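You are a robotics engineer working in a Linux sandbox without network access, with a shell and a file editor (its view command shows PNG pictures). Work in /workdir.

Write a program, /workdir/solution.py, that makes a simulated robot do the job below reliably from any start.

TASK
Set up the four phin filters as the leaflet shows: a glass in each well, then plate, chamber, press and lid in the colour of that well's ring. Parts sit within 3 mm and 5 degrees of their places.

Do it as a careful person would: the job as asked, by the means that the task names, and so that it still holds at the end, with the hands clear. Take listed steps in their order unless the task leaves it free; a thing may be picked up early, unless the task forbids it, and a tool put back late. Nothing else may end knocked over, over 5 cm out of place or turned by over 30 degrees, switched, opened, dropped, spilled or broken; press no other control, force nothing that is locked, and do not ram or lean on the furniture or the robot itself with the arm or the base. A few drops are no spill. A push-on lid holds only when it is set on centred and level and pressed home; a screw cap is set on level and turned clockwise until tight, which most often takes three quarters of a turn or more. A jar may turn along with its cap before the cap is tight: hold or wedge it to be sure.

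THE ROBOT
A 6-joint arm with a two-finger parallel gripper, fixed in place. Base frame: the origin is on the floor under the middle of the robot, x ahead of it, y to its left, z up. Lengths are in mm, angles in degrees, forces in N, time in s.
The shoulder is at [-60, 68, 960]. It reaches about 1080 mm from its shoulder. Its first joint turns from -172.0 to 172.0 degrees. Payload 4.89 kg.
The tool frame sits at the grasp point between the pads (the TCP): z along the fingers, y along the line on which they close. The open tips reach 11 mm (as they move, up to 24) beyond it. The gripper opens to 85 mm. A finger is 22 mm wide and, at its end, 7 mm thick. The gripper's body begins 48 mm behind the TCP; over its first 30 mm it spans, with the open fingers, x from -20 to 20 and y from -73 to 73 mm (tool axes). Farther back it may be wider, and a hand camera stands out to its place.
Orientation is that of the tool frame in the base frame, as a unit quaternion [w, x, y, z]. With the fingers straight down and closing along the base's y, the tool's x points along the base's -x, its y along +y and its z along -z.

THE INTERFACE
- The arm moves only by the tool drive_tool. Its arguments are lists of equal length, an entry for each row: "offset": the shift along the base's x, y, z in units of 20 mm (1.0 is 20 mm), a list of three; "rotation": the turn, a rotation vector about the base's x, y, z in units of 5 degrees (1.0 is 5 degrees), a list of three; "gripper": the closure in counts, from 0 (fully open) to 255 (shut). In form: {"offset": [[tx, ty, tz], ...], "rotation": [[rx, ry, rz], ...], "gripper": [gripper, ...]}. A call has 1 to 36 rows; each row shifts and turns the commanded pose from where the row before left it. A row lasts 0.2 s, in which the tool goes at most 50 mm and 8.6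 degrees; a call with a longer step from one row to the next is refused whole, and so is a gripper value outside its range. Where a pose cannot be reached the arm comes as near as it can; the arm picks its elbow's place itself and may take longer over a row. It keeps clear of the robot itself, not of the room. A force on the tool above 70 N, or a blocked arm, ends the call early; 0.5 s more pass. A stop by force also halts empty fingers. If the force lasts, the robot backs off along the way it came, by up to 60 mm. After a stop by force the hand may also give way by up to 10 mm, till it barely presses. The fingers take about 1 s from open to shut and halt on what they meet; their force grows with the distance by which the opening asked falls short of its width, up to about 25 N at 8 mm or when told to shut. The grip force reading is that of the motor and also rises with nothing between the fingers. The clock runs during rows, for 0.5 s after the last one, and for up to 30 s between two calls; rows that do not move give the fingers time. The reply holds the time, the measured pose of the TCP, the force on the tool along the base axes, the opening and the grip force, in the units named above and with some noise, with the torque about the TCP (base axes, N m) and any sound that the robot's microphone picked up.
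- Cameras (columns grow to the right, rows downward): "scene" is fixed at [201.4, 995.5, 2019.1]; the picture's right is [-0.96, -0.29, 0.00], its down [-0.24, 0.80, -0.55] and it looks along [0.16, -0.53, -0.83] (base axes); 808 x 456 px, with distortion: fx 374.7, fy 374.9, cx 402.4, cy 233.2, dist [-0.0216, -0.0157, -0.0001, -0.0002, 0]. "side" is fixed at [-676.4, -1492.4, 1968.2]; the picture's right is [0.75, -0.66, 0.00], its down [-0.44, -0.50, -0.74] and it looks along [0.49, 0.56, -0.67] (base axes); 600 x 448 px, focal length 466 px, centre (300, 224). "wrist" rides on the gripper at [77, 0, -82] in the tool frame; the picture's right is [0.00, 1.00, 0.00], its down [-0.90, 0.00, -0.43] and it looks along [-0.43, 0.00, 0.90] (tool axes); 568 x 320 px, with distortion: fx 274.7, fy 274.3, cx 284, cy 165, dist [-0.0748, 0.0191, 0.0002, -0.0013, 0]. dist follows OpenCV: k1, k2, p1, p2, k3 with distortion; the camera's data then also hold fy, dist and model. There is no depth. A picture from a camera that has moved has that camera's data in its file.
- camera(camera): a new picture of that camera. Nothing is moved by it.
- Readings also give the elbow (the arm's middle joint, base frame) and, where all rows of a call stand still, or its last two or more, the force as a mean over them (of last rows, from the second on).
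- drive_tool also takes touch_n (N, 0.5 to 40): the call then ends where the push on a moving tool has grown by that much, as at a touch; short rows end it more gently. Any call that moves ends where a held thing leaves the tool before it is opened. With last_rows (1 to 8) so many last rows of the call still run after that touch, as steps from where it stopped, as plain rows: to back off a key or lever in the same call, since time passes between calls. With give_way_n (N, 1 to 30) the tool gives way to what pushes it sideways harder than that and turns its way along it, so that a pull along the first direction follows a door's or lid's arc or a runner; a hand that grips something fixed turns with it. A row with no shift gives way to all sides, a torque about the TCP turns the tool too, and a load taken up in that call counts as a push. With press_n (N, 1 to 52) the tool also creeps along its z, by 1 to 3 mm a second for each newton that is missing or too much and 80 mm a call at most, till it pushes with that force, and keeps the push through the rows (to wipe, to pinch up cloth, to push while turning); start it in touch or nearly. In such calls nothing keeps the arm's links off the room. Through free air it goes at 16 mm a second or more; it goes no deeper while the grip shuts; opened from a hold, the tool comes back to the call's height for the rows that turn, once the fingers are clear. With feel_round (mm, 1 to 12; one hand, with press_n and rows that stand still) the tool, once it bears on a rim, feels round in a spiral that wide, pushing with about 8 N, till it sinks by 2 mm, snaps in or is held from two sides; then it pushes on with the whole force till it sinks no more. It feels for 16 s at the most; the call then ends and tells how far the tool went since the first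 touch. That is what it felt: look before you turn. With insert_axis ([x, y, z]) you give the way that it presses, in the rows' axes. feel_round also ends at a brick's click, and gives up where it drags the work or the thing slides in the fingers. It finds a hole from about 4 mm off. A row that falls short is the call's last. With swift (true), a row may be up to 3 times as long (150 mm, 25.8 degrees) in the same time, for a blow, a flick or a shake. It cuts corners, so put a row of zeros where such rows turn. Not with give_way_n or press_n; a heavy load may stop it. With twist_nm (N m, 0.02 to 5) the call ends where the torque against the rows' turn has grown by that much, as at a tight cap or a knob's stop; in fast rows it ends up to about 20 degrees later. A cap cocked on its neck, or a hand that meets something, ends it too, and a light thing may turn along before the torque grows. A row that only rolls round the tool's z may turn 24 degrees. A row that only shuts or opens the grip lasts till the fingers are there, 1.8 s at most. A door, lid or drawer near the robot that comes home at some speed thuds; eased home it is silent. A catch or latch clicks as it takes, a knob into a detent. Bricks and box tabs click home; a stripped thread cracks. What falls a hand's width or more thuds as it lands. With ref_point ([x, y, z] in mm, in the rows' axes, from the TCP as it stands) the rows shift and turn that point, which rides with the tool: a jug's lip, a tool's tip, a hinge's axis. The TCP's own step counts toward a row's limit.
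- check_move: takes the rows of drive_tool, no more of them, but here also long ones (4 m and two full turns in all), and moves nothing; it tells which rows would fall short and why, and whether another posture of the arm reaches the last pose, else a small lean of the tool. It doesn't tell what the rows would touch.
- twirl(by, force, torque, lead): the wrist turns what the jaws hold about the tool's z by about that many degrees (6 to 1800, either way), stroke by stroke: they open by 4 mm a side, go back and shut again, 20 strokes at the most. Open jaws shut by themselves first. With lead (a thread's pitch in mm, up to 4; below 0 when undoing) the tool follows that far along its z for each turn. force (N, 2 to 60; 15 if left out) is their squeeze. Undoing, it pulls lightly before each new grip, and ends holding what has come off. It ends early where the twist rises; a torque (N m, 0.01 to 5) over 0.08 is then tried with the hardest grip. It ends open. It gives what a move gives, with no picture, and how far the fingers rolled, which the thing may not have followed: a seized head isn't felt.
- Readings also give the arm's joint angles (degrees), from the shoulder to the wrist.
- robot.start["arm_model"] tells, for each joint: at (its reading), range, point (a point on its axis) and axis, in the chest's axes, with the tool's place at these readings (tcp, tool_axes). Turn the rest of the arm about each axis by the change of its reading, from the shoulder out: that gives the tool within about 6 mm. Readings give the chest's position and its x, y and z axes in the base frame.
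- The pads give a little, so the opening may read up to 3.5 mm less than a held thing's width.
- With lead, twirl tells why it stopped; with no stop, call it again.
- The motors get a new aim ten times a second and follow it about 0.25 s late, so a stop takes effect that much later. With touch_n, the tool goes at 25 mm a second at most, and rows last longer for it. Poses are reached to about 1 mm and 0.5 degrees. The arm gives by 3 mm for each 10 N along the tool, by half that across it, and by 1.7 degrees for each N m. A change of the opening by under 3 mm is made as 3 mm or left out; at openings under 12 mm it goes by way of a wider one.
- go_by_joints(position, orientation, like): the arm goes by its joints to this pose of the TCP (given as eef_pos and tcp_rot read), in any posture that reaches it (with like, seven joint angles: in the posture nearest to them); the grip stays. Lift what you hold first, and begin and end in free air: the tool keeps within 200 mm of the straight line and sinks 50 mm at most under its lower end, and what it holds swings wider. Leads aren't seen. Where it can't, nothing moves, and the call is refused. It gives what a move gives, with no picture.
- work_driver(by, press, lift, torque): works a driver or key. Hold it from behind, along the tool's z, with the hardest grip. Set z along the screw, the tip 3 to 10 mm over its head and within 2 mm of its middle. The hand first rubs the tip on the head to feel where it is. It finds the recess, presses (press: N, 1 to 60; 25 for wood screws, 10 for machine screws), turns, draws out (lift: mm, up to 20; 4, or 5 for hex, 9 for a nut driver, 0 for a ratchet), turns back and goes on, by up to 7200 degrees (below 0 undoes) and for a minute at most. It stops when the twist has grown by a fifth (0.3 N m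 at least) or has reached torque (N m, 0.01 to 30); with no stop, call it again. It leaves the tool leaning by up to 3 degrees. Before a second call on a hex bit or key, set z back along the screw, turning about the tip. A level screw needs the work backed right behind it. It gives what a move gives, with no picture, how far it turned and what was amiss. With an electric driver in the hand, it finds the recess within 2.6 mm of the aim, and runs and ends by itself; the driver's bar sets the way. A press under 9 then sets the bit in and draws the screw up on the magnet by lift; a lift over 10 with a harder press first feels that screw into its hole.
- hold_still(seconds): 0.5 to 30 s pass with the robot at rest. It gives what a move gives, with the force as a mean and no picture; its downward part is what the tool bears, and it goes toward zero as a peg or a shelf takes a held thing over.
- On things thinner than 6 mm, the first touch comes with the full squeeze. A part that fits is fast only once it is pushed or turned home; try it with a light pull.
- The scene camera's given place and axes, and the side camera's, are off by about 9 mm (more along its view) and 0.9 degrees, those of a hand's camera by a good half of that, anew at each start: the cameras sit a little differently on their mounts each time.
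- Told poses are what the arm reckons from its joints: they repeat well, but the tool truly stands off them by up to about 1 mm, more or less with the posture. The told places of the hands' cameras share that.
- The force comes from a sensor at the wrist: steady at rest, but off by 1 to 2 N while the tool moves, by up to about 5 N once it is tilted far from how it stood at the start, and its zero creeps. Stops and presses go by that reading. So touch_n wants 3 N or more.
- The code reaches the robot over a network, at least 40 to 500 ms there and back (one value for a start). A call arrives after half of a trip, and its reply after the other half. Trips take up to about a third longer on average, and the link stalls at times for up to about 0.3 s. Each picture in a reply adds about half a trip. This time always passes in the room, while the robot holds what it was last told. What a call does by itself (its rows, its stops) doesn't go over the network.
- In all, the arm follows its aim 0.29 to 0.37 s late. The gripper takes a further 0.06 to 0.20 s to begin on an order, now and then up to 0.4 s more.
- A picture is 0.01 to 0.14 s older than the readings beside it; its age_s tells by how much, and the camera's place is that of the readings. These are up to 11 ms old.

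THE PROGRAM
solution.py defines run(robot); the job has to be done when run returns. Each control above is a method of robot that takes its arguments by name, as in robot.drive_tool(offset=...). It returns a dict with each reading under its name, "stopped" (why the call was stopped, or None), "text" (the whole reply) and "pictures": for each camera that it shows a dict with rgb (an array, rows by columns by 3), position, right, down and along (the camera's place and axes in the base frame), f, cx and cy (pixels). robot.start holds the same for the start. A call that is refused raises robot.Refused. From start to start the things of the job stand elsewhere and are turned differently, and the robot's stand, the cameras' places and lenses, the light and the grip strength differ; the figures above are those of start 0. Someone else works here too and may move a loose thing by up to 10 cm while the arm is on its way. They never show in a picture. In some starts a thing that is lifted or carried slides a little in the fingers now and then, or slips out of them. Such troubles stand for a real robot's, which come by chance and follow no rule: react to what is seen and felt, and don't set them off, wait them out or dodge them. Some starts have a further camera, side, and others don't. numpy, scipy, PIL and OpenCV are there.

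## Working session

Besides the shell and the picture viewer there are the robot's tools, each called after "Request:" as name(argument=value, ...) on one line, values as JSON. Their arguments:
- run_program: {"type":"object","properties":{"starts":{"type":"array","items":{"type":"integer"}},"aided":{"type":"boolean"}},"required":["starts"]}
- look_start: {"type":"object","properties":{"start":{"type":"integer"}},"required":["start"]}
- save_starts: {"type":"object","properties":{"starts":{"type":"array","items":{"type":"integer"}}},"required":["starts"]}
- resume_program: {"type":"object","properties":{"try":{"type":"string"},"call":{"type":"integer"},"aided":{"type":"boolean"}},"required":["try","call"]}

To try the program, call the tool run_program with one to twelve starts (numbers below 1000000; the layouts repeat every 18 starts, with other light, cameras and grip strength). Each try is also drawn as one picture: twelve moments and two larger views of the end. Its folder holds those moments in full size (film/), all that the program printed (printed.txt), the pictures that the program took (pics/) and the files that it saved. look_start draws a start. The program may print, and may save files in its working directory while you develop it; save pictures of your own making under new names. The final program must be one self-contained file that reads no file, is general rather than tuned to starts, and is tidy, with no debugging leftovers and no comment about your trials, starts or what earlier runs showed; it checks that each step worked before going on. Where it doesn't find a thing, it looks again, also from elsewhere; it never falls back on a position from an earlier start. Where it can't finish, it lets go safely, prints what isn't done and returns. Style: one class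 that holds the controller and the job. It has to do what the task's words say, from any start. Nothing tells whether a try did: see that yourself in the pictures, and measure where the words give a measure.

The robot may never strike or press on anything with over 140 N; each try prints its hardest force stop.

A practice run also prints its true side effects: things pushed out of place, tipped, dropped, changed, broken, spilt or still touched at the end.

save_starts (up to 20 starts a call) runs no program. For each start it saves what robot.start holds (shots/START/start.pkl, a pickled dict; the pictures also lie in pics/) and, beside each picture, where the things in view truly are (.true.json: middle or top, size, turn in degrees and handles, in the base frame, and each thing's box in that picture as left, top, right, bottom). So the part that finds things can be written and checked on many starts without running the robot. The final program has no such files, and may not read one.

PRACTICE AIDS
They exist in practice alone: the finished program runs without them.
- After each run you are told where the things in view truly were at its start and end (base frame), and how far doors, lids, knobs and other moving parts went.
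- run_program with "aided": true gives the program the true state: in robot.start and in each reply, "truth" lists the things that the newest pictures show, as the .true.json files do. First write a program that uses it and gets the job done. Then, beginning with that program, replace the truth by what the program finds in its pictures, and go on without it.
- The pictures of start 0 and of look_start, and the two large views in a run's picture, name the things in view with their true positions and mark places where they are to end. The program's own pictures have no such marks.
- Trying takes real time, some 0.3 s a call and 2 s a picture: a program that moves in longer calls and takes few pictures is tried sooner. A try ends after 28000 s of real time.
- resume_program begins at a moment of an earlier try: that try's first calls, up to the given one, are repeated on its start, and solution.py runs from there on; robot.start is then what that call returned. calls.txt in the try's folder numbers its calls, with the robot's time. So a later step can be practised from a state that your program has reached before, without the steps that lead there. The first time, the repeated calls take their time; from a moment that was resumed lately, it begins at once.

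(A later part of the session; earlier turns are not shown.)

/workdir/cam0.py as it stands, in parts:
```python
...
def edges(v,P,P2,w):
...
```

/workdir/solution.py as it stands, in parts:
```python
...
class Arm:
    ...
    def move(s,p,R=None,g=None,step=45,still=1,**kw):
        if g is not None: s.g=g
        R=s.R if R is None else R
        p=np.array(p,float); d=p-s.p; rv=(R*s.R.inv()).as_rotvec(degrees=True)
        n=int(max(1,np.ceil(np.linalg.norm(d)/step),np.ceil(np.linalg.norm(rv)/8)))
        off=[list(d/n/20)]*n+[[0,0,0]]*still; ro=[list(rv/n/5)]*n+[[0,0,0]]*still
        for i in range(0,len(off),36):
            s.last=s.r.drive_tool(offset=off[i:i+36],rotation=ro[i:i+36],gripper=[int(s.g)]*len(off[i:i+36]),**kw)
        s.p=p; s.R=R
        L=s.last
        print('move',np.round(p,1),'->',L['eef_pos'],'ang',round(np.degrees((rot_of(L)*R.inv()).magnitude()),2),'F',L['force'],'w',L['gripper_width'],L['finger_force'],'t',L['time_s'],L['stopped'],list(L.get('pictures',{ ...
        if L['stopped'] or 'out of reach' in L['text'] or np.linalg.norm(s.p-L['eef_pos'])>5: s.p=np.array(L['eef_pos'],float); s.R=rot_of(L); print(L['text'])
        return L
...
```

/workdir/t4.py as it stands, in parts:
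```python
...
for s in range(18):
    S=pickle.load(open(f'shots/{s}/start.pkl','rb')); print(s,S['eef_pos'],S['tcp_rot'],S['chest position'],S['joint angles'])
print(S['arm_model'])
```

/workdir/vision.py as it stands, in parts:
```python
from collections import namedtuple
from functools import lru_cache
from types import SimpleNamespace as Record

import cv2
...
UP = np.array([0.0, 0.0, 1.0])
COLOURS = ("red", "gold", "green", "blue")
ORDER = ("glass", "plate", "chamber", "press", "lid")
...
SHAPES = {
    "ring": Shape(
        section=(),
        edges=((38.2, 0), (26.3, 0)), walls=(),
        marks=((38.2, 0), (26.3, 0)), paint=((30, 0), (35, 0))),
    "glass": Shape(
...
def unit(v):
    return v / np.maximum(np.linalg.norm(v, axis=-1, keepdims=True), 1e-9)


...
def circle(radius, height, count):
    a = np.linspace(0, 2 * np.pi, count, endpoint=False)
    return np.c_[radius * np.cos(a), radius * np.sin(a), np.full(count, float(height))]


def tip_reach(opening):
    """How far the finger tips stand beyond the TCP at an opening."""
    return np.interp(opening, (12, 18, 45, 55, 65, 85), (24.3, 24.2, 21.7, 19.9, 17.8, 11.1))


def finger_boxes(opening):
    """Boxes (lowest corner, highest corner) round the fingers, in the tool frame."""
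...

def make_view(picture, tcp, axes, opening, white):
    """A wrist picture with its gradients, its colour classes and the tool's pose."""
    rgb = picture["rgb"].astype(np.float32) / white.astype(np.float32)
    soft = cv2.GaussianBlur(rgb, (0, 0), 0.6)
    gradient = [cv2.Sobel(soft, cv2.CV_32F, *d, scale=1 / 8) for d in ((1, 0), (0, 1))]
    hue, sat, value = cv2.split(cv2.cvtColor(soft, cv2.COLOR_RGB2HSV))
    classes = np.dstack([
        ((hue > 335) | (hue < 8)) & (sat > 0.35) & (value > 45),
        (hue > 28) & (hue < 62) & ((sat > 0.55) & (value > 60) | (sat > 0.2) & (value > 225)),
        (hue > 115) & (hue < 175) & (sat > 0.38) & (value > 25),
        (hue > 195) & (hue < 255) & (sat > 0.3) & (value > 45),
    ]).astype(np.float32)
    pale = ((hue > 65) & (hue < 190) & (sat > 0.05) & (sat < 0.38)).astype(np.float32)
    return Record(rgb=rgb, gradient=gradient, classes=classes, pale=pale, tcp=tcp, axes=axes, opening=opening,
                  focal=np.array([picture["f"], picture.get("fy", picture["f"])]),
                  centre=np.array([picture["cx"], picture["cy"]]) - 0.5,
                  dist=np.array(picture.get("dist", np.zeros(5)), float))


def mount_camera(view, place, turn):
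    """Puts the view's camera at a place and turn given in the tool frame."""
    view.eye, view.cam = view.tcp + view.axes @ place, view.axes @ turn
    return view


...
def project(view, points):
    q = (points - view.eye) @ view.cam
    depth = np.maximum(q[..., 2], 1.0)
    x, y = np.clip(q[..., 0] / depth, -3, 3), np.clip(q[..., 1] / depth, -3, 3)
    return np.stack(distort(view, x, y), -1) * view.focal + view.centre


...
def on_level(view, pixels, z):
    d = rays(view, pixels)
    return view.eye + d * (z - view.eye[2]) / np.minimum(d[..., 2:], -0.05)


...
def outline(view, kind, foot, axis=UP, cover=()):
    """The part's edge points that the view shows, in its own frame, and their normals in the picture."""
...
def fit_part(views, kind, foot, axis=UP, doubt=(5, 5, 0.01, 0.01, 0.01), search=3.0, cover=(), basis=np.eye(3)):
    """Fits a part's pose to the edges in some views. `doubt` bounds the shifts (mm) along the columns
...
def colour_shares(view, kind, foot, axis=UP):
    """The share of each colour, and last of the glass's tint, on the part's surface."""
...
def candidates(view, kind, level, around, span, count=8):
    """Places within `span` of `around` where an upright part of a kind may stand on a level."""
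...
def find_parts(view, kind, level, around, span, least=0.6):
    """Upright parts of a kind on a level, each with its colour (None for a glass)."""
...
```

```bash
cd /workdir && cat > controller.py <<'E'


# How a part is gripped and where it goes, in mm.
#   width: between the pads      tip: height of the finger tips over its foot
#   slack: how much wider the fingers open to let it go
#   entry, seat: height of its foot over the rings as it enters what is below, and when it is home
Grip = namedtuple("Grip", "width tip slack entry seat")
GRIPS = {
    "ring": Grip(0, 0, 0, 0, 0),
    "glass": Grip(56.4, 50, 7, 0, -13.7),
    "plate": Grip(56.1, 11, 7, 61.3, 54.2),
    "chamber": Grip(51.6, 32, 7, 72.2, 63.3),
    "press": Grip(12.9, 34.5, 3.4, 117.3, 66.3),
    "lid": Grip(13.2, 14, 7, 117.3, 112.3),
}
LAYERS = ("ring",) + ORDER
HEIGHT = {kind: max(z for _, z in shape.edges) for kind, shape in SHAPES.items()}
RADIUS = {kind: max(r for r, _ in shape.edges) for kind, shape in SHAPES.items()}
TRAY_DEPTH = 22.0
WELL_PITCH = 104.2

SHOULDER = np.array([60.0, 0.0, 960.0])
DOWN = Rotation.from_quat([0, 1, 0, 0])
MOUNT = np.array([77.0, 0.0, -81.5])
HAND_BOXES = np.array([((-22, -73, -80), (22, 73, -48)), ((-48, -73, -250), (48, 73, -78)),
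                       ((20, -50, -120), (105, 50, -62))], float)


# A pose of the tool is (x, y, z, yaw, pitch, roll); with no turns the fingers point down.
def turn_of(pose):
    return Rotation.from_euler("ZYX", np.asarray(pose)[..., 3:], degrees=True) * DOWN


def raised(pose, height):
    return pose + (0, 0, height, 0, 0, 0)


def azimuth(place):
    return np.degrees(np.arctan2(place[1] - SHOULDER[1], place[0] - SHOULDER[0]))


def apart(a, b):
    """The level distance between two places."""
    return np.linalg.norm(np.asarray(a)[..., :2] - np.asarray(b)[..., :2], axis=-1)


def lean(axis):
    return np.degrees(np.arccos(np.clip(axis[2], -1, 1)))


def spare_reach(pose):
    """How much farther the arm could stretch at a pose, and how much farther its last joint could turn."""
    along = turn_of(pose).apply(UP)
    wrist = pose[:3] - 242.1 * along - SHOULDER
    heading = np.arctan2(wrist[1], wrist[0]) - np.arcsin(134 / max(np.hypot(*wrist[:2]), 134))
    side = np.array([-np.sin(heading), np.cos(heading), 0])
    arm = wrist - 100 * unit(np.cross(along, side))
    return 809 - np.linalg.norm(arm - side * (arm @ side)), 164 - abs(np.degrees(heading) - pose[3])


def within_reach(pose):
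    """The pose, drawn toward the shoulder as far as the arm's length asks."""
    pose = np.array(pose, float)
    for _ in range(6):
        pose[:2] += unit(pose[:2] - SHOULDER[:2]) * min(spare_reach(pose)[0], 0)
    return pose


def eased(start, goal, step=34.0):
    """Poses along a straight way that begins and ends slowly. The short last step makes the arm arrive exactly."""
    length = max(np.linalg.norm(goal[:3] - start[:3]), np.linalg.norm(goal[3:] - start[3:]) * step / 7.5)
    marks = [0.0]
    while length - marks[-1] > 4.5:
        marks.append(marks[-1] + min(step, 6 + marks[-1], max(0.6 * (length - marks[-1]), 2)))
    return start + np.r_[np.array(marks[1:]) / max(length, 1), 1][:, None] * (goal - start)


def clearance(pose, opening, points):
    """The gap between the hand and the nearest of some points."""
    local = turn_of(pose).inv().apply(points - pose[:3])[:, None]
    boxes = np.vstack([finger_boxes(opening), HAND_BOXES])
    outside = np.maximum(np.maximum(boxes[:, 0] - local, local - boxes[:, 1]), 0)
    return np.linalg.norm(outside, axis=2).min(initial=100)


class PhinSetter:
    """Drives the arm, keeps track of the parts and builds the four filters layer by layer."""

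    def __init__(self, robot):
        self.robot = robot
        self.read(robot.start)
        self.count = 0
        self.told_turn = turn_of(self.pose).inv() * self.camera_turn(robot.start["pictures"]["wrist"])
        self.mount = (MOUNT, self.told_turn.as_matrix())
        self.white = None
        self.wells = {}
        self.layers = dict.fromkeys(COLOURS, 0)
        self.loose = []
        self.vacated = []
        self.held = None

    # ----- the arm

    def read(self, reply):
        self.state, self.opening = reply, reply["gripper_width"]
        angles = (Rotation.from_quat(np.roll(reply["tcp_rot"], -1)) * DOWN.inv()).as_euler("ZYX", degrees=True)
        joints = reply["joint angles"]
        angles[0] += 360 * np.round((joints[0] - joints[6] - angles[0]) / 360)
        self.pose = np.r_[reply["eef_pos"], angles]

    def drive(self, poses, **options):
        """Runs rows through the poses; False if something stopped them."""
        poses = np.vstack([self.pose, poses, poses[-1]])
        turns = turn_of(poses)
        offsets = np.diff(poses[:, :3], axis=0) / 20
        rotations = (turns[1:] * turns[:-1].inv()).as_rotvec(degrees=True) / 5
        for rows in np.array_split(np.arange(len(offsets)), -(-len(offsets) // 36)):
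            self.read(self.robot.drive_tool(offset=offsets[rows].tolist(), rotation=rotations[rows].tolist(),
                                            gripper=[self.count] * len(rows), **options))
            if self.state["stopped"] or "out of reach" in self.state["text"]:
                return False
        return True

    def move(self, goal, step=34.0):
        return self.drive([within_reach(p) for p in eased(self.pose, goal, step)])

    def feel_to(self, goal, step=3.0):
        """Creeps toward a pose; False if the hand touches something on the way."""
        rows = int(np.linalg.norm(goal[:3] - self.pose[:3]) / step) + 1
        return self.drive(np.linspace(self.pose, goal, rows + 1)[1:], touch_n=4)

    def travel(self, goal):
        """Goes up, across and down to a pose, over all that stands on the table."""
        hang = 28 if self.held is None else max(28, np.linalg.norm(self.held.foot) + 3)
        start, end = (np.r_[p[:2], max(p[2], self.skyline(p) + hang), p[3:]] for p in (self.pose, goal))
        across = eased(start, end)
        across[:, 2] = np.maximum(across[:, 2], [self.skyline(p) + hang for p in across])
        path = [*eased(self.pose, start), *across, *eased(end, goal)]
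        return self.drive([within_reach(p) for p in path])

    def set_opening(self, width):
        self.count = int(np.clip(round(3 * (85.2 - width)), 0, 255))
        self.read(self.robot.drive_tool(offset=[[0, 0, 0]], rotation=[[0, 0, 0]], gripper=[self.count]))

    # ----- the camera

    @staticmethod
    def camera_turn(picture):
        return Rotation.from_matrix(np.c_[picture["right"], picture["down"], picture["along"]])

    def look(self):
        picture = self.robot.camera(camera="wrist")["pictures"]["wrist"]
        white = white_of(picture) if self.white is None else self.white
        axes = (self.camera_turn(picture) * self.told_turn.inv()).as_matrix()
        view = make_view(picture, self.pose[:3], axes, self.opening, white)
        view.white = white
        return mount_camera(view, *self.mount)

    def viewpoint(self, target, depth, yaw, pitch, roll=0.0, above=0.0):
        """The pose from which the camera, `depth` higher than a target, sees it `above` degrees over its middle."""
        pose = np.array([0, 0, 0, yaw, pitch, roll], float)
        place, turn = self.mount
        ray = turn_of(pose).apply(turn @ (0, -np.tan(np.radians(above)), 1))
        pose[:3] = target + ray * depth / ray[2] - turn_of(pose).apply(place)
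        return pose

    # ----- the carrier

    def rings_in(self, view, level, around, span):
        """The carrier's rings that a view shows, by colour."""
        rings = {}
        for place in candidates(view, "ring", level, around, span)[0]:
            if colour_shares(view, "ring", place)[:4].max() > 0.5:
                ring = fit_part([view], "ring", place, doubt=(5, 5, 10, 0.01, 0.01), search=5)
                shares = colour_shares(view, "ring", ring.foot)[:4]
                if ring.score > 0.85 and ring.share > 0.6 and shares.max() > 0.5:
                    rings[COLOURS[np.argmax(shares)]] = ring.foot
        return rings

    def rings_anywhere(self, view):
        """The most rings of the right spacing that a view shows on any one level."""
        best = {}
        for depth in np.geomspace(240, 520, 22):
            level = view.eye[2] - depth
            rings = self.rings_in(view, level, on_level(view, view.centre, level), depth * 0.9)
            gaps = [apart(a, b) / WELL_PITCH for a, b in combinations(rings.values(), 2)]
            if len(rings) > len(best) and all(min(abs(g - 1), abs(g - 2 ** 0.5)) < 0.08 for g in gaps):
                best = rings
            if len(best) == 4:
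                break
        return best

    def find_carrier(self):
        """Looks round the robot until all four rings are in one picture."""
        height, first = max(self.pose[2], 1040), azimuth(self.pose)
        self.move(raised(self.pose, height - self.pose[2]))
        for radius, pitch in ((560, 10), (400, 15), (680, 0)):
            for heading in sorted(np.arange(-120, 121, 40), key=lambda h: abs(h - first / 2) + abs(h) / 3):
                way = np.array([np.cos(np.radians(heading)), np.sin(np.radians(heading))])
                goal = np.r_[SHOULDER[:2] + radius * way, height, heading, pitch, 0]
                for _ in range(3):
                    self.swing(goal)
                    view = self.look()
                    rings = self.rings_anywhere(view)
                    if len(rings) == 4:
                        self.wells, self.white = rings, view.white
                        return True
                    if not rings:
                        break
                    middle = np.mean(list(rings.values()), 0)
                    goal = self.viewpoint(middle, height + 90 - middle[2], azimuth(middle), 10)
        return False

    def swing(self, goal):
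        """Goes to a pose on a curve round the robot."""
        while abs(azimuth(goal) - azimuth(self.pose)) > 60:
            by = np.copysign(45, azimuth(goal) - azimuth(self.pose))
            place = SHOULDER + Rotation.from_euler("z", by, degrees=True).apply(self.pose[:3] - SHOULDER)
            if not self.move(np.r_[place, azimuth(place), 0, 0]):
                return
        self.move(goal)

    @property
    def middle(self):
        return np.mean(list(self.wells.values()), 0)

    def calibrate(self):
        """Finds the camera's true mount, and the wells, from the rings as seen from several sides."""
        sightings = []
        for turn, pitch in ((0, -10), (70, 8), (140, 22), (-70, 8), (-150, 22), (0, 12)):
            self.move(self.viewpoint(self.middle, 230, azimuth(self.middle) + turn, pitch, above=4))
            view = self.look()
            for colour, foot in self.rings_in(view, self.middle[2], self.middle, 120).items():
                sightings.append((view, COLOURS.index(colour), (foot - view.eye) @ view.cam))
        if len(sightings) < 12:
            return False

        def unpack(x):
            turn = self.told_turn * Rotation.from_rotvec(x[3:6], degrees=True)
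            return x[:3], turn.as_matrix(), np.c_[x[7:].reshape(4, 2), np.full(4, x[6])]

        def misses(x):
            place, turn, wells = unpack(x)
            miss = np.array([((wells[i] - v.tcp) @ v.axes - place) @ turn - seen for v, i, seen in sightings])
            sight = unit(np.array([seen for _, _, seen in sightings]))
            return (miss - 0.8 * sight * (miss * sight).sum(1, keepdims=True)).ravel()

        guess = np.r_[MOUNT, 0, 0, 0, self.middle[2], np.ravel([self.wells[c][:2] for c in COLOURS])]
        fit = least_squares(misses, guess, loss="soft_l1", f_scale=0.3)
        place, turn, wells = unpack(fit.x)
        self.mount, self.wells = (place, turn), dict(zip(COLOURS, wells))
        return np.median(np.abs(fit.fun)) < 0.4

    def top_of(self, colour):
        """The height of the stack in a well."""
        return self.wells[colour][2] + max(GRIPS[k].seat + HEIGHT[k] for k in LAYERS[:self.layers[colour] + 1])

    def skyline(self, place):
        """The height at which anything passes safely over a place."""
        tops = [self.middle[2] - TRAY_DEPTH + HEIGHT[kind] for kind in self.kinds_left()]
        tops += [self.top_of(c) - 0.7 * max(apart(place, well) - 130, 0) for c, well in self.wells.items()]
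        return max(tops + [self.middle[2]]) + 22

    def see_layer(self, view, colour, layer):
        """The part of a layer as a view shows it in a well; None unless it sits there properly."""
        kind, well = LAYERS[layer], self.wells[colour]
        seat = well + GRIPS[kind].seat * UP
        cover = (("chamber", well + GRIPS["chamber"].seat * UP),) if kind == "press" else ()
        part = fit_part([view], kind, seat, doubt=(4, 4, 1.5, 2, 2), search=4, cover=cover)
        part.paint = colour_shares(view, kind, part.foot, part.axis)
        self.note("layer", colour, part, seat)
        coloured = kind == "glass" or part.paint[COLOURS.index(colour)] > 0.3
        seated = apart(part.foot, seat) < 4 and abs(part.foot[2] - seat[2]) < 3 and lean(part.axis) < 4
        return part if part.score > (0.3 if kind == "press" else 0.55) and coloured and seated else None

    def over_well(self, colour, layer, yaw, pitch=0.0, roll=0.0):
        """The pose from which the camera sees a layer of a stack beside whatever is held."""
        kind = LAYERS[layer]
        target = self.wells[colour] + (GRIPS[kind].seat + SHAPES[kind].marks[0][1]) * UP
        return self.viewpoint(target, 205, yaw, pitch, roll, above=19)

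    # ----- the loose parts

    def kinds_left(self):
        return ORDER[min(self.layers.values()):]

    def scan(self, view):
        """Brings the list of loose parts up to date with a view."""
        level = self.middle[2] - TRAY_DEPTH
        around = on_level(view, view.centre - (0, 20), level)
        found = []
        for kind in self.kinds_left():
            for part in find_parts(view, kind, level, around, min(view.eye[2] - level, 260), least=0.55):
                painted = part.paint[4] > 0.75 if kind == "glass" else part.paint[:4].max() > 0.4
                if painted and apart(part.foot, list(self.wells.values())).min() > 70:
                    part.trust, part.view = part.score * part.share ** 0.5, view
                    found.append(part)
        for part in self.loose:
            if outline(view, part.kind, part.foot).share > 0.8 and apart(part.foot, view.eye) < 220:
                part.trust *= 0.6
        kept = []
        for part in sorted(self.loose + found, key=lambda p: -p.trust):
            if part.trust > 0.25 and not any(overlap(view, part, other) for other in kept):
                kept.append(part)
        self.loose = kept

    def wanted(self, kind, colour):
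        """The loose parts that would do, the surest first."""
        return [p for p in self.loose if p.kind == kind and p.colour in (None, colour)]

    def lookouts(self):
        """Poses from which to search the table on both sides of the carrier, the likeliest first."""
        for ahead, yaw, pitch in ((-70, 0, 12), (-30, 35, 5), (-190, -25, 15)):
            for side in (-190, -360, 190, 360) if ahead == -70 else (480, 330, 160, 0, -160, -330, -480):
                yield np.r_[self.middle + (ahead, side, 190), yaw, pitch, 0]

    def search(self, done):
        """Looks from one place after another until `done` holds."""
        self.set_opening(85)
        for pose in self.lookouts():
            if done():
                break
            self.travel(pose)
            self.scan(self.look())
        return done()

    def obstacles(self, but):
        """Points on the loose parts and the stacks near a part."""
        things = [(p.kind, p.foot) for p in self.loose if p is not but]
        things += [(kind, well + GRIPS[kind].seat * UP) for c, well in self.wells.items()
                   for kind in LAYERS[:self.layers[c] + 1] if apart(well, but.foot) > 20]
        rims = [foot + circle(r, z - drop, 24) for kind, foot in things if apart(foot, but.foot) < 170
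                for r, z in SHAPES[kind].edges[:3] for drop in (0, 15, 30)]
        return np.vstack(rims + [but.foot - 500 * UP])

    # ----- gripping

    def grasp_pose(self, part, yaw, pitch):
        """The pose in which the closed fingers hold a part."""
        grip, pose = GRIPS[part.kind], np.array([0, 0, 0, yaw, pitch, 0.0])
        along = turn_of(pose).apply(UP)
        slant = along - part.axis * (along @ part.axis)
        tip = grip.tip - (3 if part.kind == "press" and abs(pitch) > 6 else 0)
        tips = part.foot + part.axis * (tip + 11 * np.linalg.norm(slant)) + 12 * slant
        pose[:3] = tips - along * tip_reach(grip.width)
        return pose

    def plan_grasp(self, part):
        """The grasp that is in reach, leans least and keeps the hand clear of the neighbours."""
        points, opening = self.obstacles(part), GRIPS[part.kind].width + 17
        ahead, plans = azimuth(part.foot), []
        turns = [(t, p) for t in range(-90, 91, 10) for p in (0, -5, -10)]
        turns += [(t, p) for t in (*range(-170, -119, 10), *range(120, 151, 10)) for p in range(12, 40, 3)]
        for turn, pitch in turns:
            pose = self.grasp_pose(part, ahead + turn, pitch)
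            if min(*spare_reach(pose), *spare_reach(raised(pose, 70))) > 0:
                gap = clearance(pose, opening, points)
                plans.append((abs(pitch) + 0.03 * abs(turn) + 0.15 * max(14 - gap, 0) ** 2, gap, pose))
        return min(plans, key=lambda plan: plan[0])[1:] if plans else (0, None)

    def fetch(self, kind, colour):
        """Goes to a part until it is seen from close by where it was expected, and picks it up."""
        for _ in range(8):
            if not self.wanted(kind, colour) and not self.search(lambda: self.wanted(kind, colour)):
                return False
            part = self.wanted(kind, colour)[0]
            gap, grasp = self.plan_grasp(part)
            if grasp is None:
                self.loose.remove(part)
                continue
            self.set_opening(max(GRIPS[kind].width + 17, 73))
            if not self.travel(raised(grasp, 70)):
                continue
            view = self.look()
            self.scan(view)
            for seen in self.wanted(kind, colour):
                if seen.view is view and apart(seen.foot, part.foot) < 8:
                    grasp = self.grasp_pose(seen, *grasp[3:5])
                    clear = clearance(grasp, GRIPS[kind].width + 17, self.obstacles(seen)) > min(gap - 3, 7)
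                    if clear and self.pick(seen, grasp):
                        return True
                    break
        return False

    def pick(self, part, grasp):
        """Comes down round a part, checks that it's between the fingers, grips it and lifts it."""
        grip = GRIPS[part.kind]
        self.set_opening(grip.width + 17)
        self.move(raised(grasp, 62))
        if self.feel_to(grasp, 4.5):
            seen = fit_part([self.look()], part.kind, part.foot, part.axis, doubt=(4, 4, 1, 0.01, 0.01), search=5)
            self.note("at", part.colour, seen, part.foot)
            if seen.score > 0.5 and apart(seen.foot, part.foot) < 6:
                if apart(seen.foot, part.foot) > 1.5:
                    self.feel_to(np.r_[grasp[:2] + (seen.foot - part.foot)[:2], grasp[2:]])
                self.set_opening(0)
                if abs(self.opening - grip.width) < 3.5:
                    back = turn_of(self.pose).inv()
                    self.held = Record(kind=part.kind, colour=part.colour, axis=back.apply(seen.axis),
                                       foot=back.apply(seen.foot - self.pose[:3]) * (1, 0, 1))
                    self.loose.remove(part)
                    self.vacated.append(part.foot)
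                    self.move(raised(self.pose, 60), 15)
                    return True
                self.set_opening(grip.width + 17)
        self.move(raised(self.pose, 70), 15)
        return False

    def holding(self):
        """Whether the fingers still have the part between them."""
        if self.held and self.opening < GRIPS[self.held.kind].width - 8:
            self.held = None
        return self.held is not None

    def see_held(self, view):
        """Measures how the part lies in the fingers; False if it isn't seen there."""
        held, fits = self.held, []
        pivot = np.array([0, 0, tip_reach(self.opening) - 4])
        for tilt in (0, 8, -8, 16, -16, 26, -26):
            turn = Rotation.from_euler("y", tilt, degrees=True)
            foot, axis = view.tcp + view.axes @ (pivot + turn.apply(held.foot - pivot)), view.axes @ turn.apply(held.axis)
            for search in (3, 9) if fits else (3,):
                fits.append(fit_part([view], held.kind, foot, axis, (5, 1, 5, 1, 6), search, basis=view.axes))
            if fits[0].score > 0.66:
                break
        best = max(fits, key=lambda fit: fit.score)
        self.note("held", held.colour, best, view)
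        if best.score > 0.5:
            held.foot, held.axis = (best.foot - view.tcp) @ view.axes, best.axis @ view.axes
        return best.score > 0.5

    def upright_pose(self, foot):
        """The pose in which the held part stands upright with its foot at a place."""
        x, y, z = DOWN.apply(self.held.axis)
        pitch, roll = -np.degrees(np.arctan2(x, np.hypot(y, z))), np.degrees(np.arctan2(y, z))
        turn = 0 if pitch < 9 else -160 if self.pose[3] < azimuth(foot) else 145
        pose = np.array([0, 0, 0, azimuth(foot) + turn, pitch, roll])
        pose[:3] = foot - turn_of(pose).apply(self.held.foot)
        return pose

    def held_foot(self):
        return self.pose[:3] + turn_of(self.pose).apply(self.held.foot)

    # ----- setting down

    def lower(self, foot):
        """Lowers the held part until it bears on something; how far it then is above the place."""
        for _ in range(3):
            before = self.pose[2]
            self.feel_to(self.upright_pose(foot - 6 * UP))
            if self.held_foot()[2] < foot[2] + 1.5 or before - self.pose[2] < 1 or not self.holding():
                break
        return self.held_foot()[2] - foot[2] if self.holding() else np.inf

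    def release(self):
        """Opens the fingers just enough and draws them straight up."""
        self.set_opening(self.opening + GRIPS[self.held.kind].slack)
        self.held = None
        self.move(raised(self.pose, 40), 8)

    def set_aside(self):
        """Stands the held part on a free place near the robot from which another part was taken."""
        held = self.held
        free = [spot for spot in self.vacated if all(apart(spot, p.foot) > 62 for p in self.loose)]
        for spot in sorted(free, key=lambda s: apart(s, self.pose) + 20 * max(apart(s, SHOULDER) - 860, 0))[:4]:
            if not self.travel(self.viewpoint(spot, 230, *self.upright_pose(spot)[3:], above=19)):
                break
            view = self.look()
            self.see_held(view)
            self.scan(view)
            self.loose = [p for p in self.loose if p.view is not view or apart(p.foot, self.pose) > 25]
            if all(apart(spot, p.foot) > 62 for p in self.loose):
                self.travel(self.upright_pose(spot + 25 * UP))
                if self.holding() and self.lower(spot) < 4:
                    self.release()
                    self.loose.insert(0, Record(kind=held.kind, colour=held.colour, foot=spot, axis=UP,
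                                                trust=0.9, view=None))
                    return True
        return False

    def place(self, colour):
        """Sets the held part on the stack in a well; True once it is seen to sit there."""
        layer, grip, well = self.layers[colour], GRIPS[self.held.kind], self.wells[colour]
        for nudge in ((0, 0), (0, 0), (1, 0), (-1, 0), (0, 1), (0, -1)):
            self.travel(self.over_well(colour, layer, *self.upright_pose(well)[3:]))
            if not self.holding():
                return False
            view = self.look()
            below = self.see_layer(view, colour, layer - (self.held.kind == "lid"))
            if not self.see_held(view) or below is None:
                return False
            mouth = below.foot + below.axis * HEIGHT[below.kind]
            shift = (well - mouth)[:2] / 2
            seat = np.r_[mouth[:2] + shift / max(np.linalg.norm(shift) / 0.6, 1) + nudge, well[2] + grip.seat]
            entry = seat + (grip.entry - grip.seat) * UP
            self.travel(self.upright_pose(entry + 14 * UP))
            if not self.holding() or not self.see_held(self.look()):
                return False
            self.move(self.upright_pose(entry + 7 * UP))
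            miss = self.lower(seat)
            self.note("seat", colour, miss, self.held)
            if not self.holding():
                return False
            if miss < 2.5:
                self.release()
                self.set_opening(73)
                self.layers[colour] += 1
                self.travel(self.over_well(colour, layer + 1, self.pose[3], self.pose[4]))
                return self.see_layer(self.look(), colour, layer + 1) is not None
            self.move(self.upright_pose(entry + 14 * UP), 8)
        return False

    # ----- the job

    def install(self, colour):
        kind = ORDER[self.layers[colour]]
        if not self.fetch(kind, colour):
            return False
        if kind == "press" and lean(-self.held.axis) > 6:
            if not (self.set_aside() and self.fetch(kind, colour)):
                return False
        return self.place(colour)

    def note(self, *what):
        pass

    def run(self):
        if not self.find_carrier() or not (self.calibrate() or self.calibrate()):
            print("Not done: the carrier with its four rings wasn't found.")
            return
        self.search(lambda: sum(p.trust > 0.6 for p in self.loose) >= 20 or self.pose[1] > self.middle[1] + 250)
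        for layer in range(5):
            for colour in COLOURS:
                if self.layers[colour] == layer:
                    ok = self.install(colour)
                    self.note("install", colour, layer, ok)
                    if self.held:
                        self.set_aside()
        self.travel(raised(self.pose, 60))


def run(robot):
    PhinSetter(robot).run()
E
python3 - <<'E'
s=open('/workdir/vision.py').read()
s=s.replace("from functools import lru_cache\n","from functools import lru_cache\nfrom itertools import combinations\n")
s=s.replace('''def make_view(''','''def white_of(picture):
    """The colour cast of a picture."""
    rgb = picture["rgb"].reshape(-1, 3).astype(float)
    rgb = np.vstack([rgb[rgb.min(1) > 50], np.ones(3)])
    return np.median(rgb / rgb.mean(1, keepdims=True), 0)


def make_view(''')
s+='''

def overlap(view, part, other):
    """Whether two findings are of one thing: they stand in one place, or share a colour and a line of sight."""
    rim = project(view, part.foot + SHAPES[part.kind].marks[0][1] * UP)
    behind = on_level(view, rim, other.foot[2] + SHAPES[other.kind].marks[0][1])
    in_line = part.view is view and part.colour == other.colour and np.hypot(*(behind - other.foot)[:2]) < 30
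    return in_line or np.hypot(*(part.foot - other.foot)[:2]) < 32
'''
open('/workdir/vision.py','w').write(s)
E
cat > debug.py <<'E'


# ---------------------------------------------------------------- development hooks
import pickle, time, traceback
np.set_printoptions(suppress=True, precision=1, linewidth=200)
_LOG, _PICS = [], []
def _say(*a): _LOG.append(' '.join(str(x) for x in a))
def _note(self, what, colour, a, b):
    t = '%6.1f p%d' % (self.state['time_s'], len(_PICS) - 1)
    if what in ('layer', 'at'):
        _say(t, what, colour, a.kind, 'd', a.foot - b, 'lean %.1f sc %.2f sh %.2f' % (lean(a.axis), a.score, a.share), np.round(getattr(a, 'paint', [0]), 2).max())
    elif what == 'held':
        _say(t, what, colour, a.kind, (a.foot - b.tcp) @ b.axes, 'tilt', np.degrees((a.axis @ b.axes)[:2]), 'sc %.2f' % a.score, 'w', self.opening)
    elif what == 'seat':
        _say(t, what, colour, 'miss %.1f' % a, 'F', self.state['force'], 'w', self.opening)
    else:
        _say(t, '==', what, colour, a, b)
        if b is False: print(t, what, colour, a, b)
PhinSetter.note = _note
_look, _read, _scan, _cal = PhinSetter.look, PhinSetter.read, PhinSetter.scan, PhinSetter.calibrate
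def look(self):
    v = _look(self)
    _PICS.append(dict(jpg=cv2.imencode('.png', np.clip(v.rgb * v.white, 0, 255).round().astype(np.uint8))[1], white=v.white, tcp=v.tcp, axes=v.axes, opening=v.opening, focal=v.focal, centre=v.centre, dist=v.dist, mount=self.mount, wells=dict(self.wells), layers=dict(self.layers), held=self.held and dict(vars(self.held)), t=self.state['time_s'], truth=self.state.get('truth')))
    return v
def read(self, r):
    _read(self, r)
    s = r.get('stopped')
    if s and 'as much as was asked' not in s or 'out of reach' in r.get('text', ''):
        _say('%6.1f' % r['time_s'], 'STOP', s, self.pose, 'w', self.opening, 'F', r['force']); print(_LOG[-1][:200])
    for l in r.get('text', '').split('\n'):
        if 'sound' in l or 'heard' in l: _say('%6.1f' % r['time_s'], 'SOUND', l); print(_LOG[-1][:200])
def scan(self, v):
    t = time.process_time(); _scan(self, v)
    _say('%6.1f p%d' % (self.state['time_s'], len(_PICS) - 1), 'scan %.1fs' % (time.process_time() - t), len(self.loose), ' '.join('%s-%s(%.0f,%.0f)%.2f' % ((p.colour or '')[:2], p.kind[:2], *p.foot[:2], p.trust) for p in self.loose if p.view is v))
def cal(self):
    ok = _cal(self); _say('cal', ok, self.mount[0], {c: w for c, w in self.wells.items()}); return ok
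PhinSetter.look, PhinSetter.read, PhinSetter.scan, PhinSetter.calibrate = look, read, scan, cal
def run(robot):
    job = PhinSetter(robot); t0 = time.time()
    try: job.run()
    except Exception: traceback.print_exc(); _say(traceback.format_exc())
    print('layers', job.layers, 'sim %.0f real %.0f pics %d' % (job.state['time_s'], time.time() - t0, len(_PICS)))
    open('log.txt', 'w').write('\n'.join(_LOG) + '\n'); pickle.dump(_PICS, open('views.pkl', 'wb'))
E
cat > build.sh <<'E'
#!/bin/sh
cd /workdir
if [ "$1" = final ]; then cat vision.py controller.py > solution.py; else cat vision.py controller.py debug.py > solution.py; fi
cat vision.py controller.py > main.py
python3 -c "import ast;ast.parse(open('solution.py').read())" && wc -l solution.py
E
chmod +x build.sh; cp solution.py collect006.py; ./build.sh; python3 -c "
from main import *
a=np.array([400,300,900,0,0,0.]);
for d in (0,2,5,10,60,300): print(np.round(np.diff(np.r_[400,eased(a,a+(d,0,0,0,0,0))[:,0]]),1))
print(spare_reach(np.array([610,844,770,57,0,0.])),within_reach(np.array([610,844,770,57,0,0.])))
"
```

```text
925 solution.py
[0.]
[2.]
[3. 2.]
[6. 4.]
[ 6.  12.  24.  10.8  4.3  2.9]
[ 6.  12.  24.  34.  34.  34.  34.  34.  34.  32.4 13.   5.2  3.5]
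(np.float64(-90.94813947270518), np.float64(156.2654076572917)) [560.34550422 767.8029192  770.          57.           0.
   0.        ]
```

Request:
run_program(starts=[0], aided=true)

```text
start 0: the program ran to its end; ended at 82 s after 32 calls; force stops 0; side effects: phin glass is still touched; picture: runs/007_start0/film.png
truly, at the start (base frame, mm): phin carrier middle [516.0, 514.0, 743.0], turned 100.0 degrees; phin glass middle [618.0, 327.0, 772.0], turned -88.0 degrees; red phin plate middle [610.0, 844.0, 743.0], turned -90.0 degrees; red phin chamber middle [474.0, 224.0, 761.0], turned -88.0 degrees; red phin press middle [536.0, 695.0, 755.0], turned -90.0 degrees; red phin lid middle [389.0, 893.0, 746.0], turned -90.0 degrees; phin glass middle [622.0, 229.0, 772.0], turned -88.0 degrees; gold phin plate middle [609.0, 744.0, 743.0], turned -90.0 degrees; gold phin chamber middle [546.0, 275.0, 761.0], turned -88.0 degrees; gold phin press middle [537.0, 795.0, 755.0], turned -90.0 degrees; gold phin lid middle [402.0, 172.0, 746.0], turned -88.0 degrees; phin glass middle [625.0, 131.0, 772.0], turned -88.0 degrees; blue phin plate middle [463.0, 745.0, 743.0], turned -90.0 degrees; blue phin chamber middle [477.0, 126.0, 761.0], turned -88.0 degrees; blue phin press middle [389.0, 795.0, 755.0], turned -90.0 degrees; blue phin lid middle [398.0, 270.0, 746.0], turned -88.0 degrees
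truly, at the end (base frame, mm): phin carrier middle [516.0, 514.0, 743.0], turned 100.0 degrees; phin glass middle [618.0, 327.0, 772.0], turned -88.0 degrees; red phin plate middle [610.0, 844.0, 743.0], turned -90.0 degrees; red phin chamber middle [474.0, 224.0, 761.0], turned -88.0 degrees; red phin press middle [536.0, 695.0, 755.0], turned -90.0 degrees; red phin lid middle [389.0, 893.0, 746.0], turned -90.0 degrees; phin glass middle [622.0, 229.0, 772.0], turned -88.0 degrees; gold phin plate middle [609.0, 744.0, 743.0], turned -90.0 degrees; gold phin chamber middle [546.0, 275.0, 761.0], turned -88.0 degrees; gold phin press middle [537.0, 795.0, 755.0], turned -90.0 degrees; gold phin lid middle [402.0, 172.0, 746.0], turned -88.0 degrees; phin glass middle [625.0, 131.0, 772.0], turned -88.0 degrees; blue phin plate middle [463.0, 745.0, 743.0], turned -90.0 degrees; blue phin chamber middle [477.0, 126.0, 761.0], turned -88.0 degrees; blue phin press middle [389.0, 795.0, 755.0], turned -90.0 degrees; blue phin lid middle [398.0, 270.0, 746.0], turned -88.0 degrees
Traceback (most recent call last):
  File "solution.py", line 922, in run
    try: job.run()
         ~~~~~~~^^
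  File "solution.py", line 874, in run
    ok = self.install(colour)
  File "solution.py", line 856, in install
    if not self.fetch(kind, colour):
           ~~~~~~~~~~^^^^^^^^^^^^^^
  File "solution.py", line 719, in fetch
    if clear and self.pick(seen, grasp):
                 ~~~~~~~~~^^^^^^^^^^^^^
  File "solution.py", line 740, in pick
    self.loose.remove(part)
    ~~~~~~~~~~~~~~~~~^^^^^^
ValueError: The truth value of an array with more than one element is ambiguous. Use a.any() or a.all()
layers {'red': 0, 'gold': 0, 'green': 0, 'blue': 0} sim 82 real 35 pics 13
```

```bash
cd /workdir && cat runs/007_start0/log.txt && python3 - <<'E'
s=open('/workdir/controller.py').read()
s=s.replace("self.loose.remove(part)","self.forget(part)")
s=s.replace('''    def wanted(self''','''    def forget(self, part):
        self.loose = [p for p in self.loose if p is not part]

    def wanted(self''')
open('/workdir/controller.py','w').write(s)
E
./build.sh
```

```text
cal True [ 70.    3.1 -78.6] {'red': array([474.2, 452.7, 755.9]), 'gold': array([455.4, 555.2, 755.9]), 'green': array([557.8, 574. , 755.9]), 'blue': array([576.7, 471.6, 755.9])}
  43.0 p7 scan 1.9s 6 go-li(402,170)0.93 bl-li(398,269)0.91 bl-ch(478,124)0.89 gr-ch(470,321)0.88 go-ch(546,275)0.81 re-ch(474,223)0.74
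  48.4 p8 scan 1.8s 7 go-li(401,172)0.97 bl-li(397,270)0.89 gr-ch(470,322)0.88 re-ch(473,224)0.87 bl-ch(477,126)0.78 -gl(550,178)0.73
  55.9 p9 scan 1.9s 16 gr-li(388,696)0.93 re-pr(536,695)0.86 re-li(388,894)0.85 bl-pl(463,745)0.76 gr-pl(463,845)0.76 go-pl(610,745)0.73 bl-pr(388,795)0.69 go-pr(537,795)0.67 gr-pr(536,895)0.61
  61.2 p10 scan 2.0s 17 gr-li(389,696)0.94 re-li(389,894)0.88 go-pr(538,795)0.84 gr-pl(464,845)0.76 bl-pr(389,795)0.73 bl-pl(464,745)0.73 re-pr(539,694)0.69 re-pl(610,846)0.67 gr-pr(536,895)0.65
  70.8 p11 scan 1.9s 18 -gl(621,229)0.88 -gl(549,177)0.87 re-ch(473,223)0.87 gr-ch(469,321)0.83
  79.0 p12 at None glass d [-0.2  0.2  0.2] lean 0.0 sc 0.83 sh 1.00 0
Traceback (most recent call last):
  File "solution.py", line 922, in run
    try: job.run()
         ~~~~~~~^^
  File "solution.py", line 874, in run
    ok = self.install(colour)
  File "solution.py", line 856, in install
    if not self.fetch(kind, colour):
           ~~~~~~~~~~^^^^^^^^^^^^^^
  File "solution.py", line 719, in fetch
    if clear and self.pick(seen, grasp):
                 ~~~~~~~~~^^^^^^^^^^^^^
  File "solution.py", line 740, in pick
    self.loose.remove(part)
    ~~~~~~~~~~~~~~~~~^^^^^^
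ValueError: The truth value of an array with more than one element is ambiguous. Use a.any() or a.all()

928 solution.py
```

Request:
run_program(starts=[0], aided=true)

```text
start 0: the program ran to its end; ended at 975 s after 475 calls; force stops 0; side effects: none; picture: runs/008_start0/film.png
truly, at the start (base frame, mm): phin carrier middle [516.0, 514.0, 743.0], turned 100.0 degrees; phin glass middle [618.0, 327.0, 772.0], turned -88.0 degrees; red phin plate middle [610.0, 844.0, 743.0], turned -90.0 degrees; red phin chamber middle [474.0, 224.0, 761.0], turned -88.0 degrees; red phin press middle [536.0, 695.0, 755.0], turned -90.0 degrees; red phin lid middle [389.0, 893.0, 746.0], turned -90.0 degrees; phin glass middle [622.0, 229.0, 772.0], turned -88.0 degrees; gold phin plate middle [609.0, 744.0, 743.0], turned -90.0 degrees; gold phin chamber middle [546.0, 275.0, 761.0], turned -88.0 degrees; gold phin press middle [537.0, 795.0, 755.0], turned -90.0 degrees; gold phin lid middle [402.0, 172.0, 746.0], turned -88.0 degrees; phin glass middle [625.0, 131.0, 772.0], turned -88.0 degrees; blue phin plate middle [463.0, 745.0, 743.0], turned -90.0 degrees; blue phin chamber middle [477.0, 126.0, 761.0], turned -88.0 degrees; blue phin press middle [389.0, 795.0, 755.0], turned -90.0 degrees; blue phin lid middle [398.0, 270.0, 746.0], turned -88.0 degrees
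truly, at the end (base frame, mm): phin carrier middle [516.0, 514.0, 743.0], turned 100.0 degrees; phin glass middle [576.0, 471.0, 780.0], turned -77.0 degrees; red phin plate middle [475.0, 453.0, 819.0], turned -91.0 degrees; red phin chamber middle [475.0, 454.0, 846.0], turned -70.0 degrees; red phin press middle [475.0, 454.0, 843.0], turned -68.0 degrees; red phin lid middle [475.0, 453.0, 879.0], turned -113.0 degrees; phin glass middle [456.0, 555.0, 780.0], turned -56.0 degrees; gold phin plate middle [455.0, 555.0, 819.0], turned -89.0 degrees; gold phin chamber middle [456.0, 556.0, 846.0], turned -63.0 degrees; gold phin press middle [455.0, 555.0, 843.0], turned -94.0 degrees; gold phin lid middle [455.0, 556.0, 879.0], turned -60.0 degrees; phin glass middle [558.0, 574.0, 780.0], turned -53.0 degrees; blue phin plate middle [575.0, 472.0, 819.0], turned -111.0 degrees; blue phin chamber middle [575.0, 472.0, 846.0], turned -65.0 degrees; blue phin lid middle [575.0, 471.0, 879.0], turned -85.0 degrees; phin glass middle [474.0, 453.0, 780.0], turned -60.0 degrees
layers {'red': 5, 'gold': 5, 'green': 5, 'blue': 5} sim 975 real 362 pics 122
```

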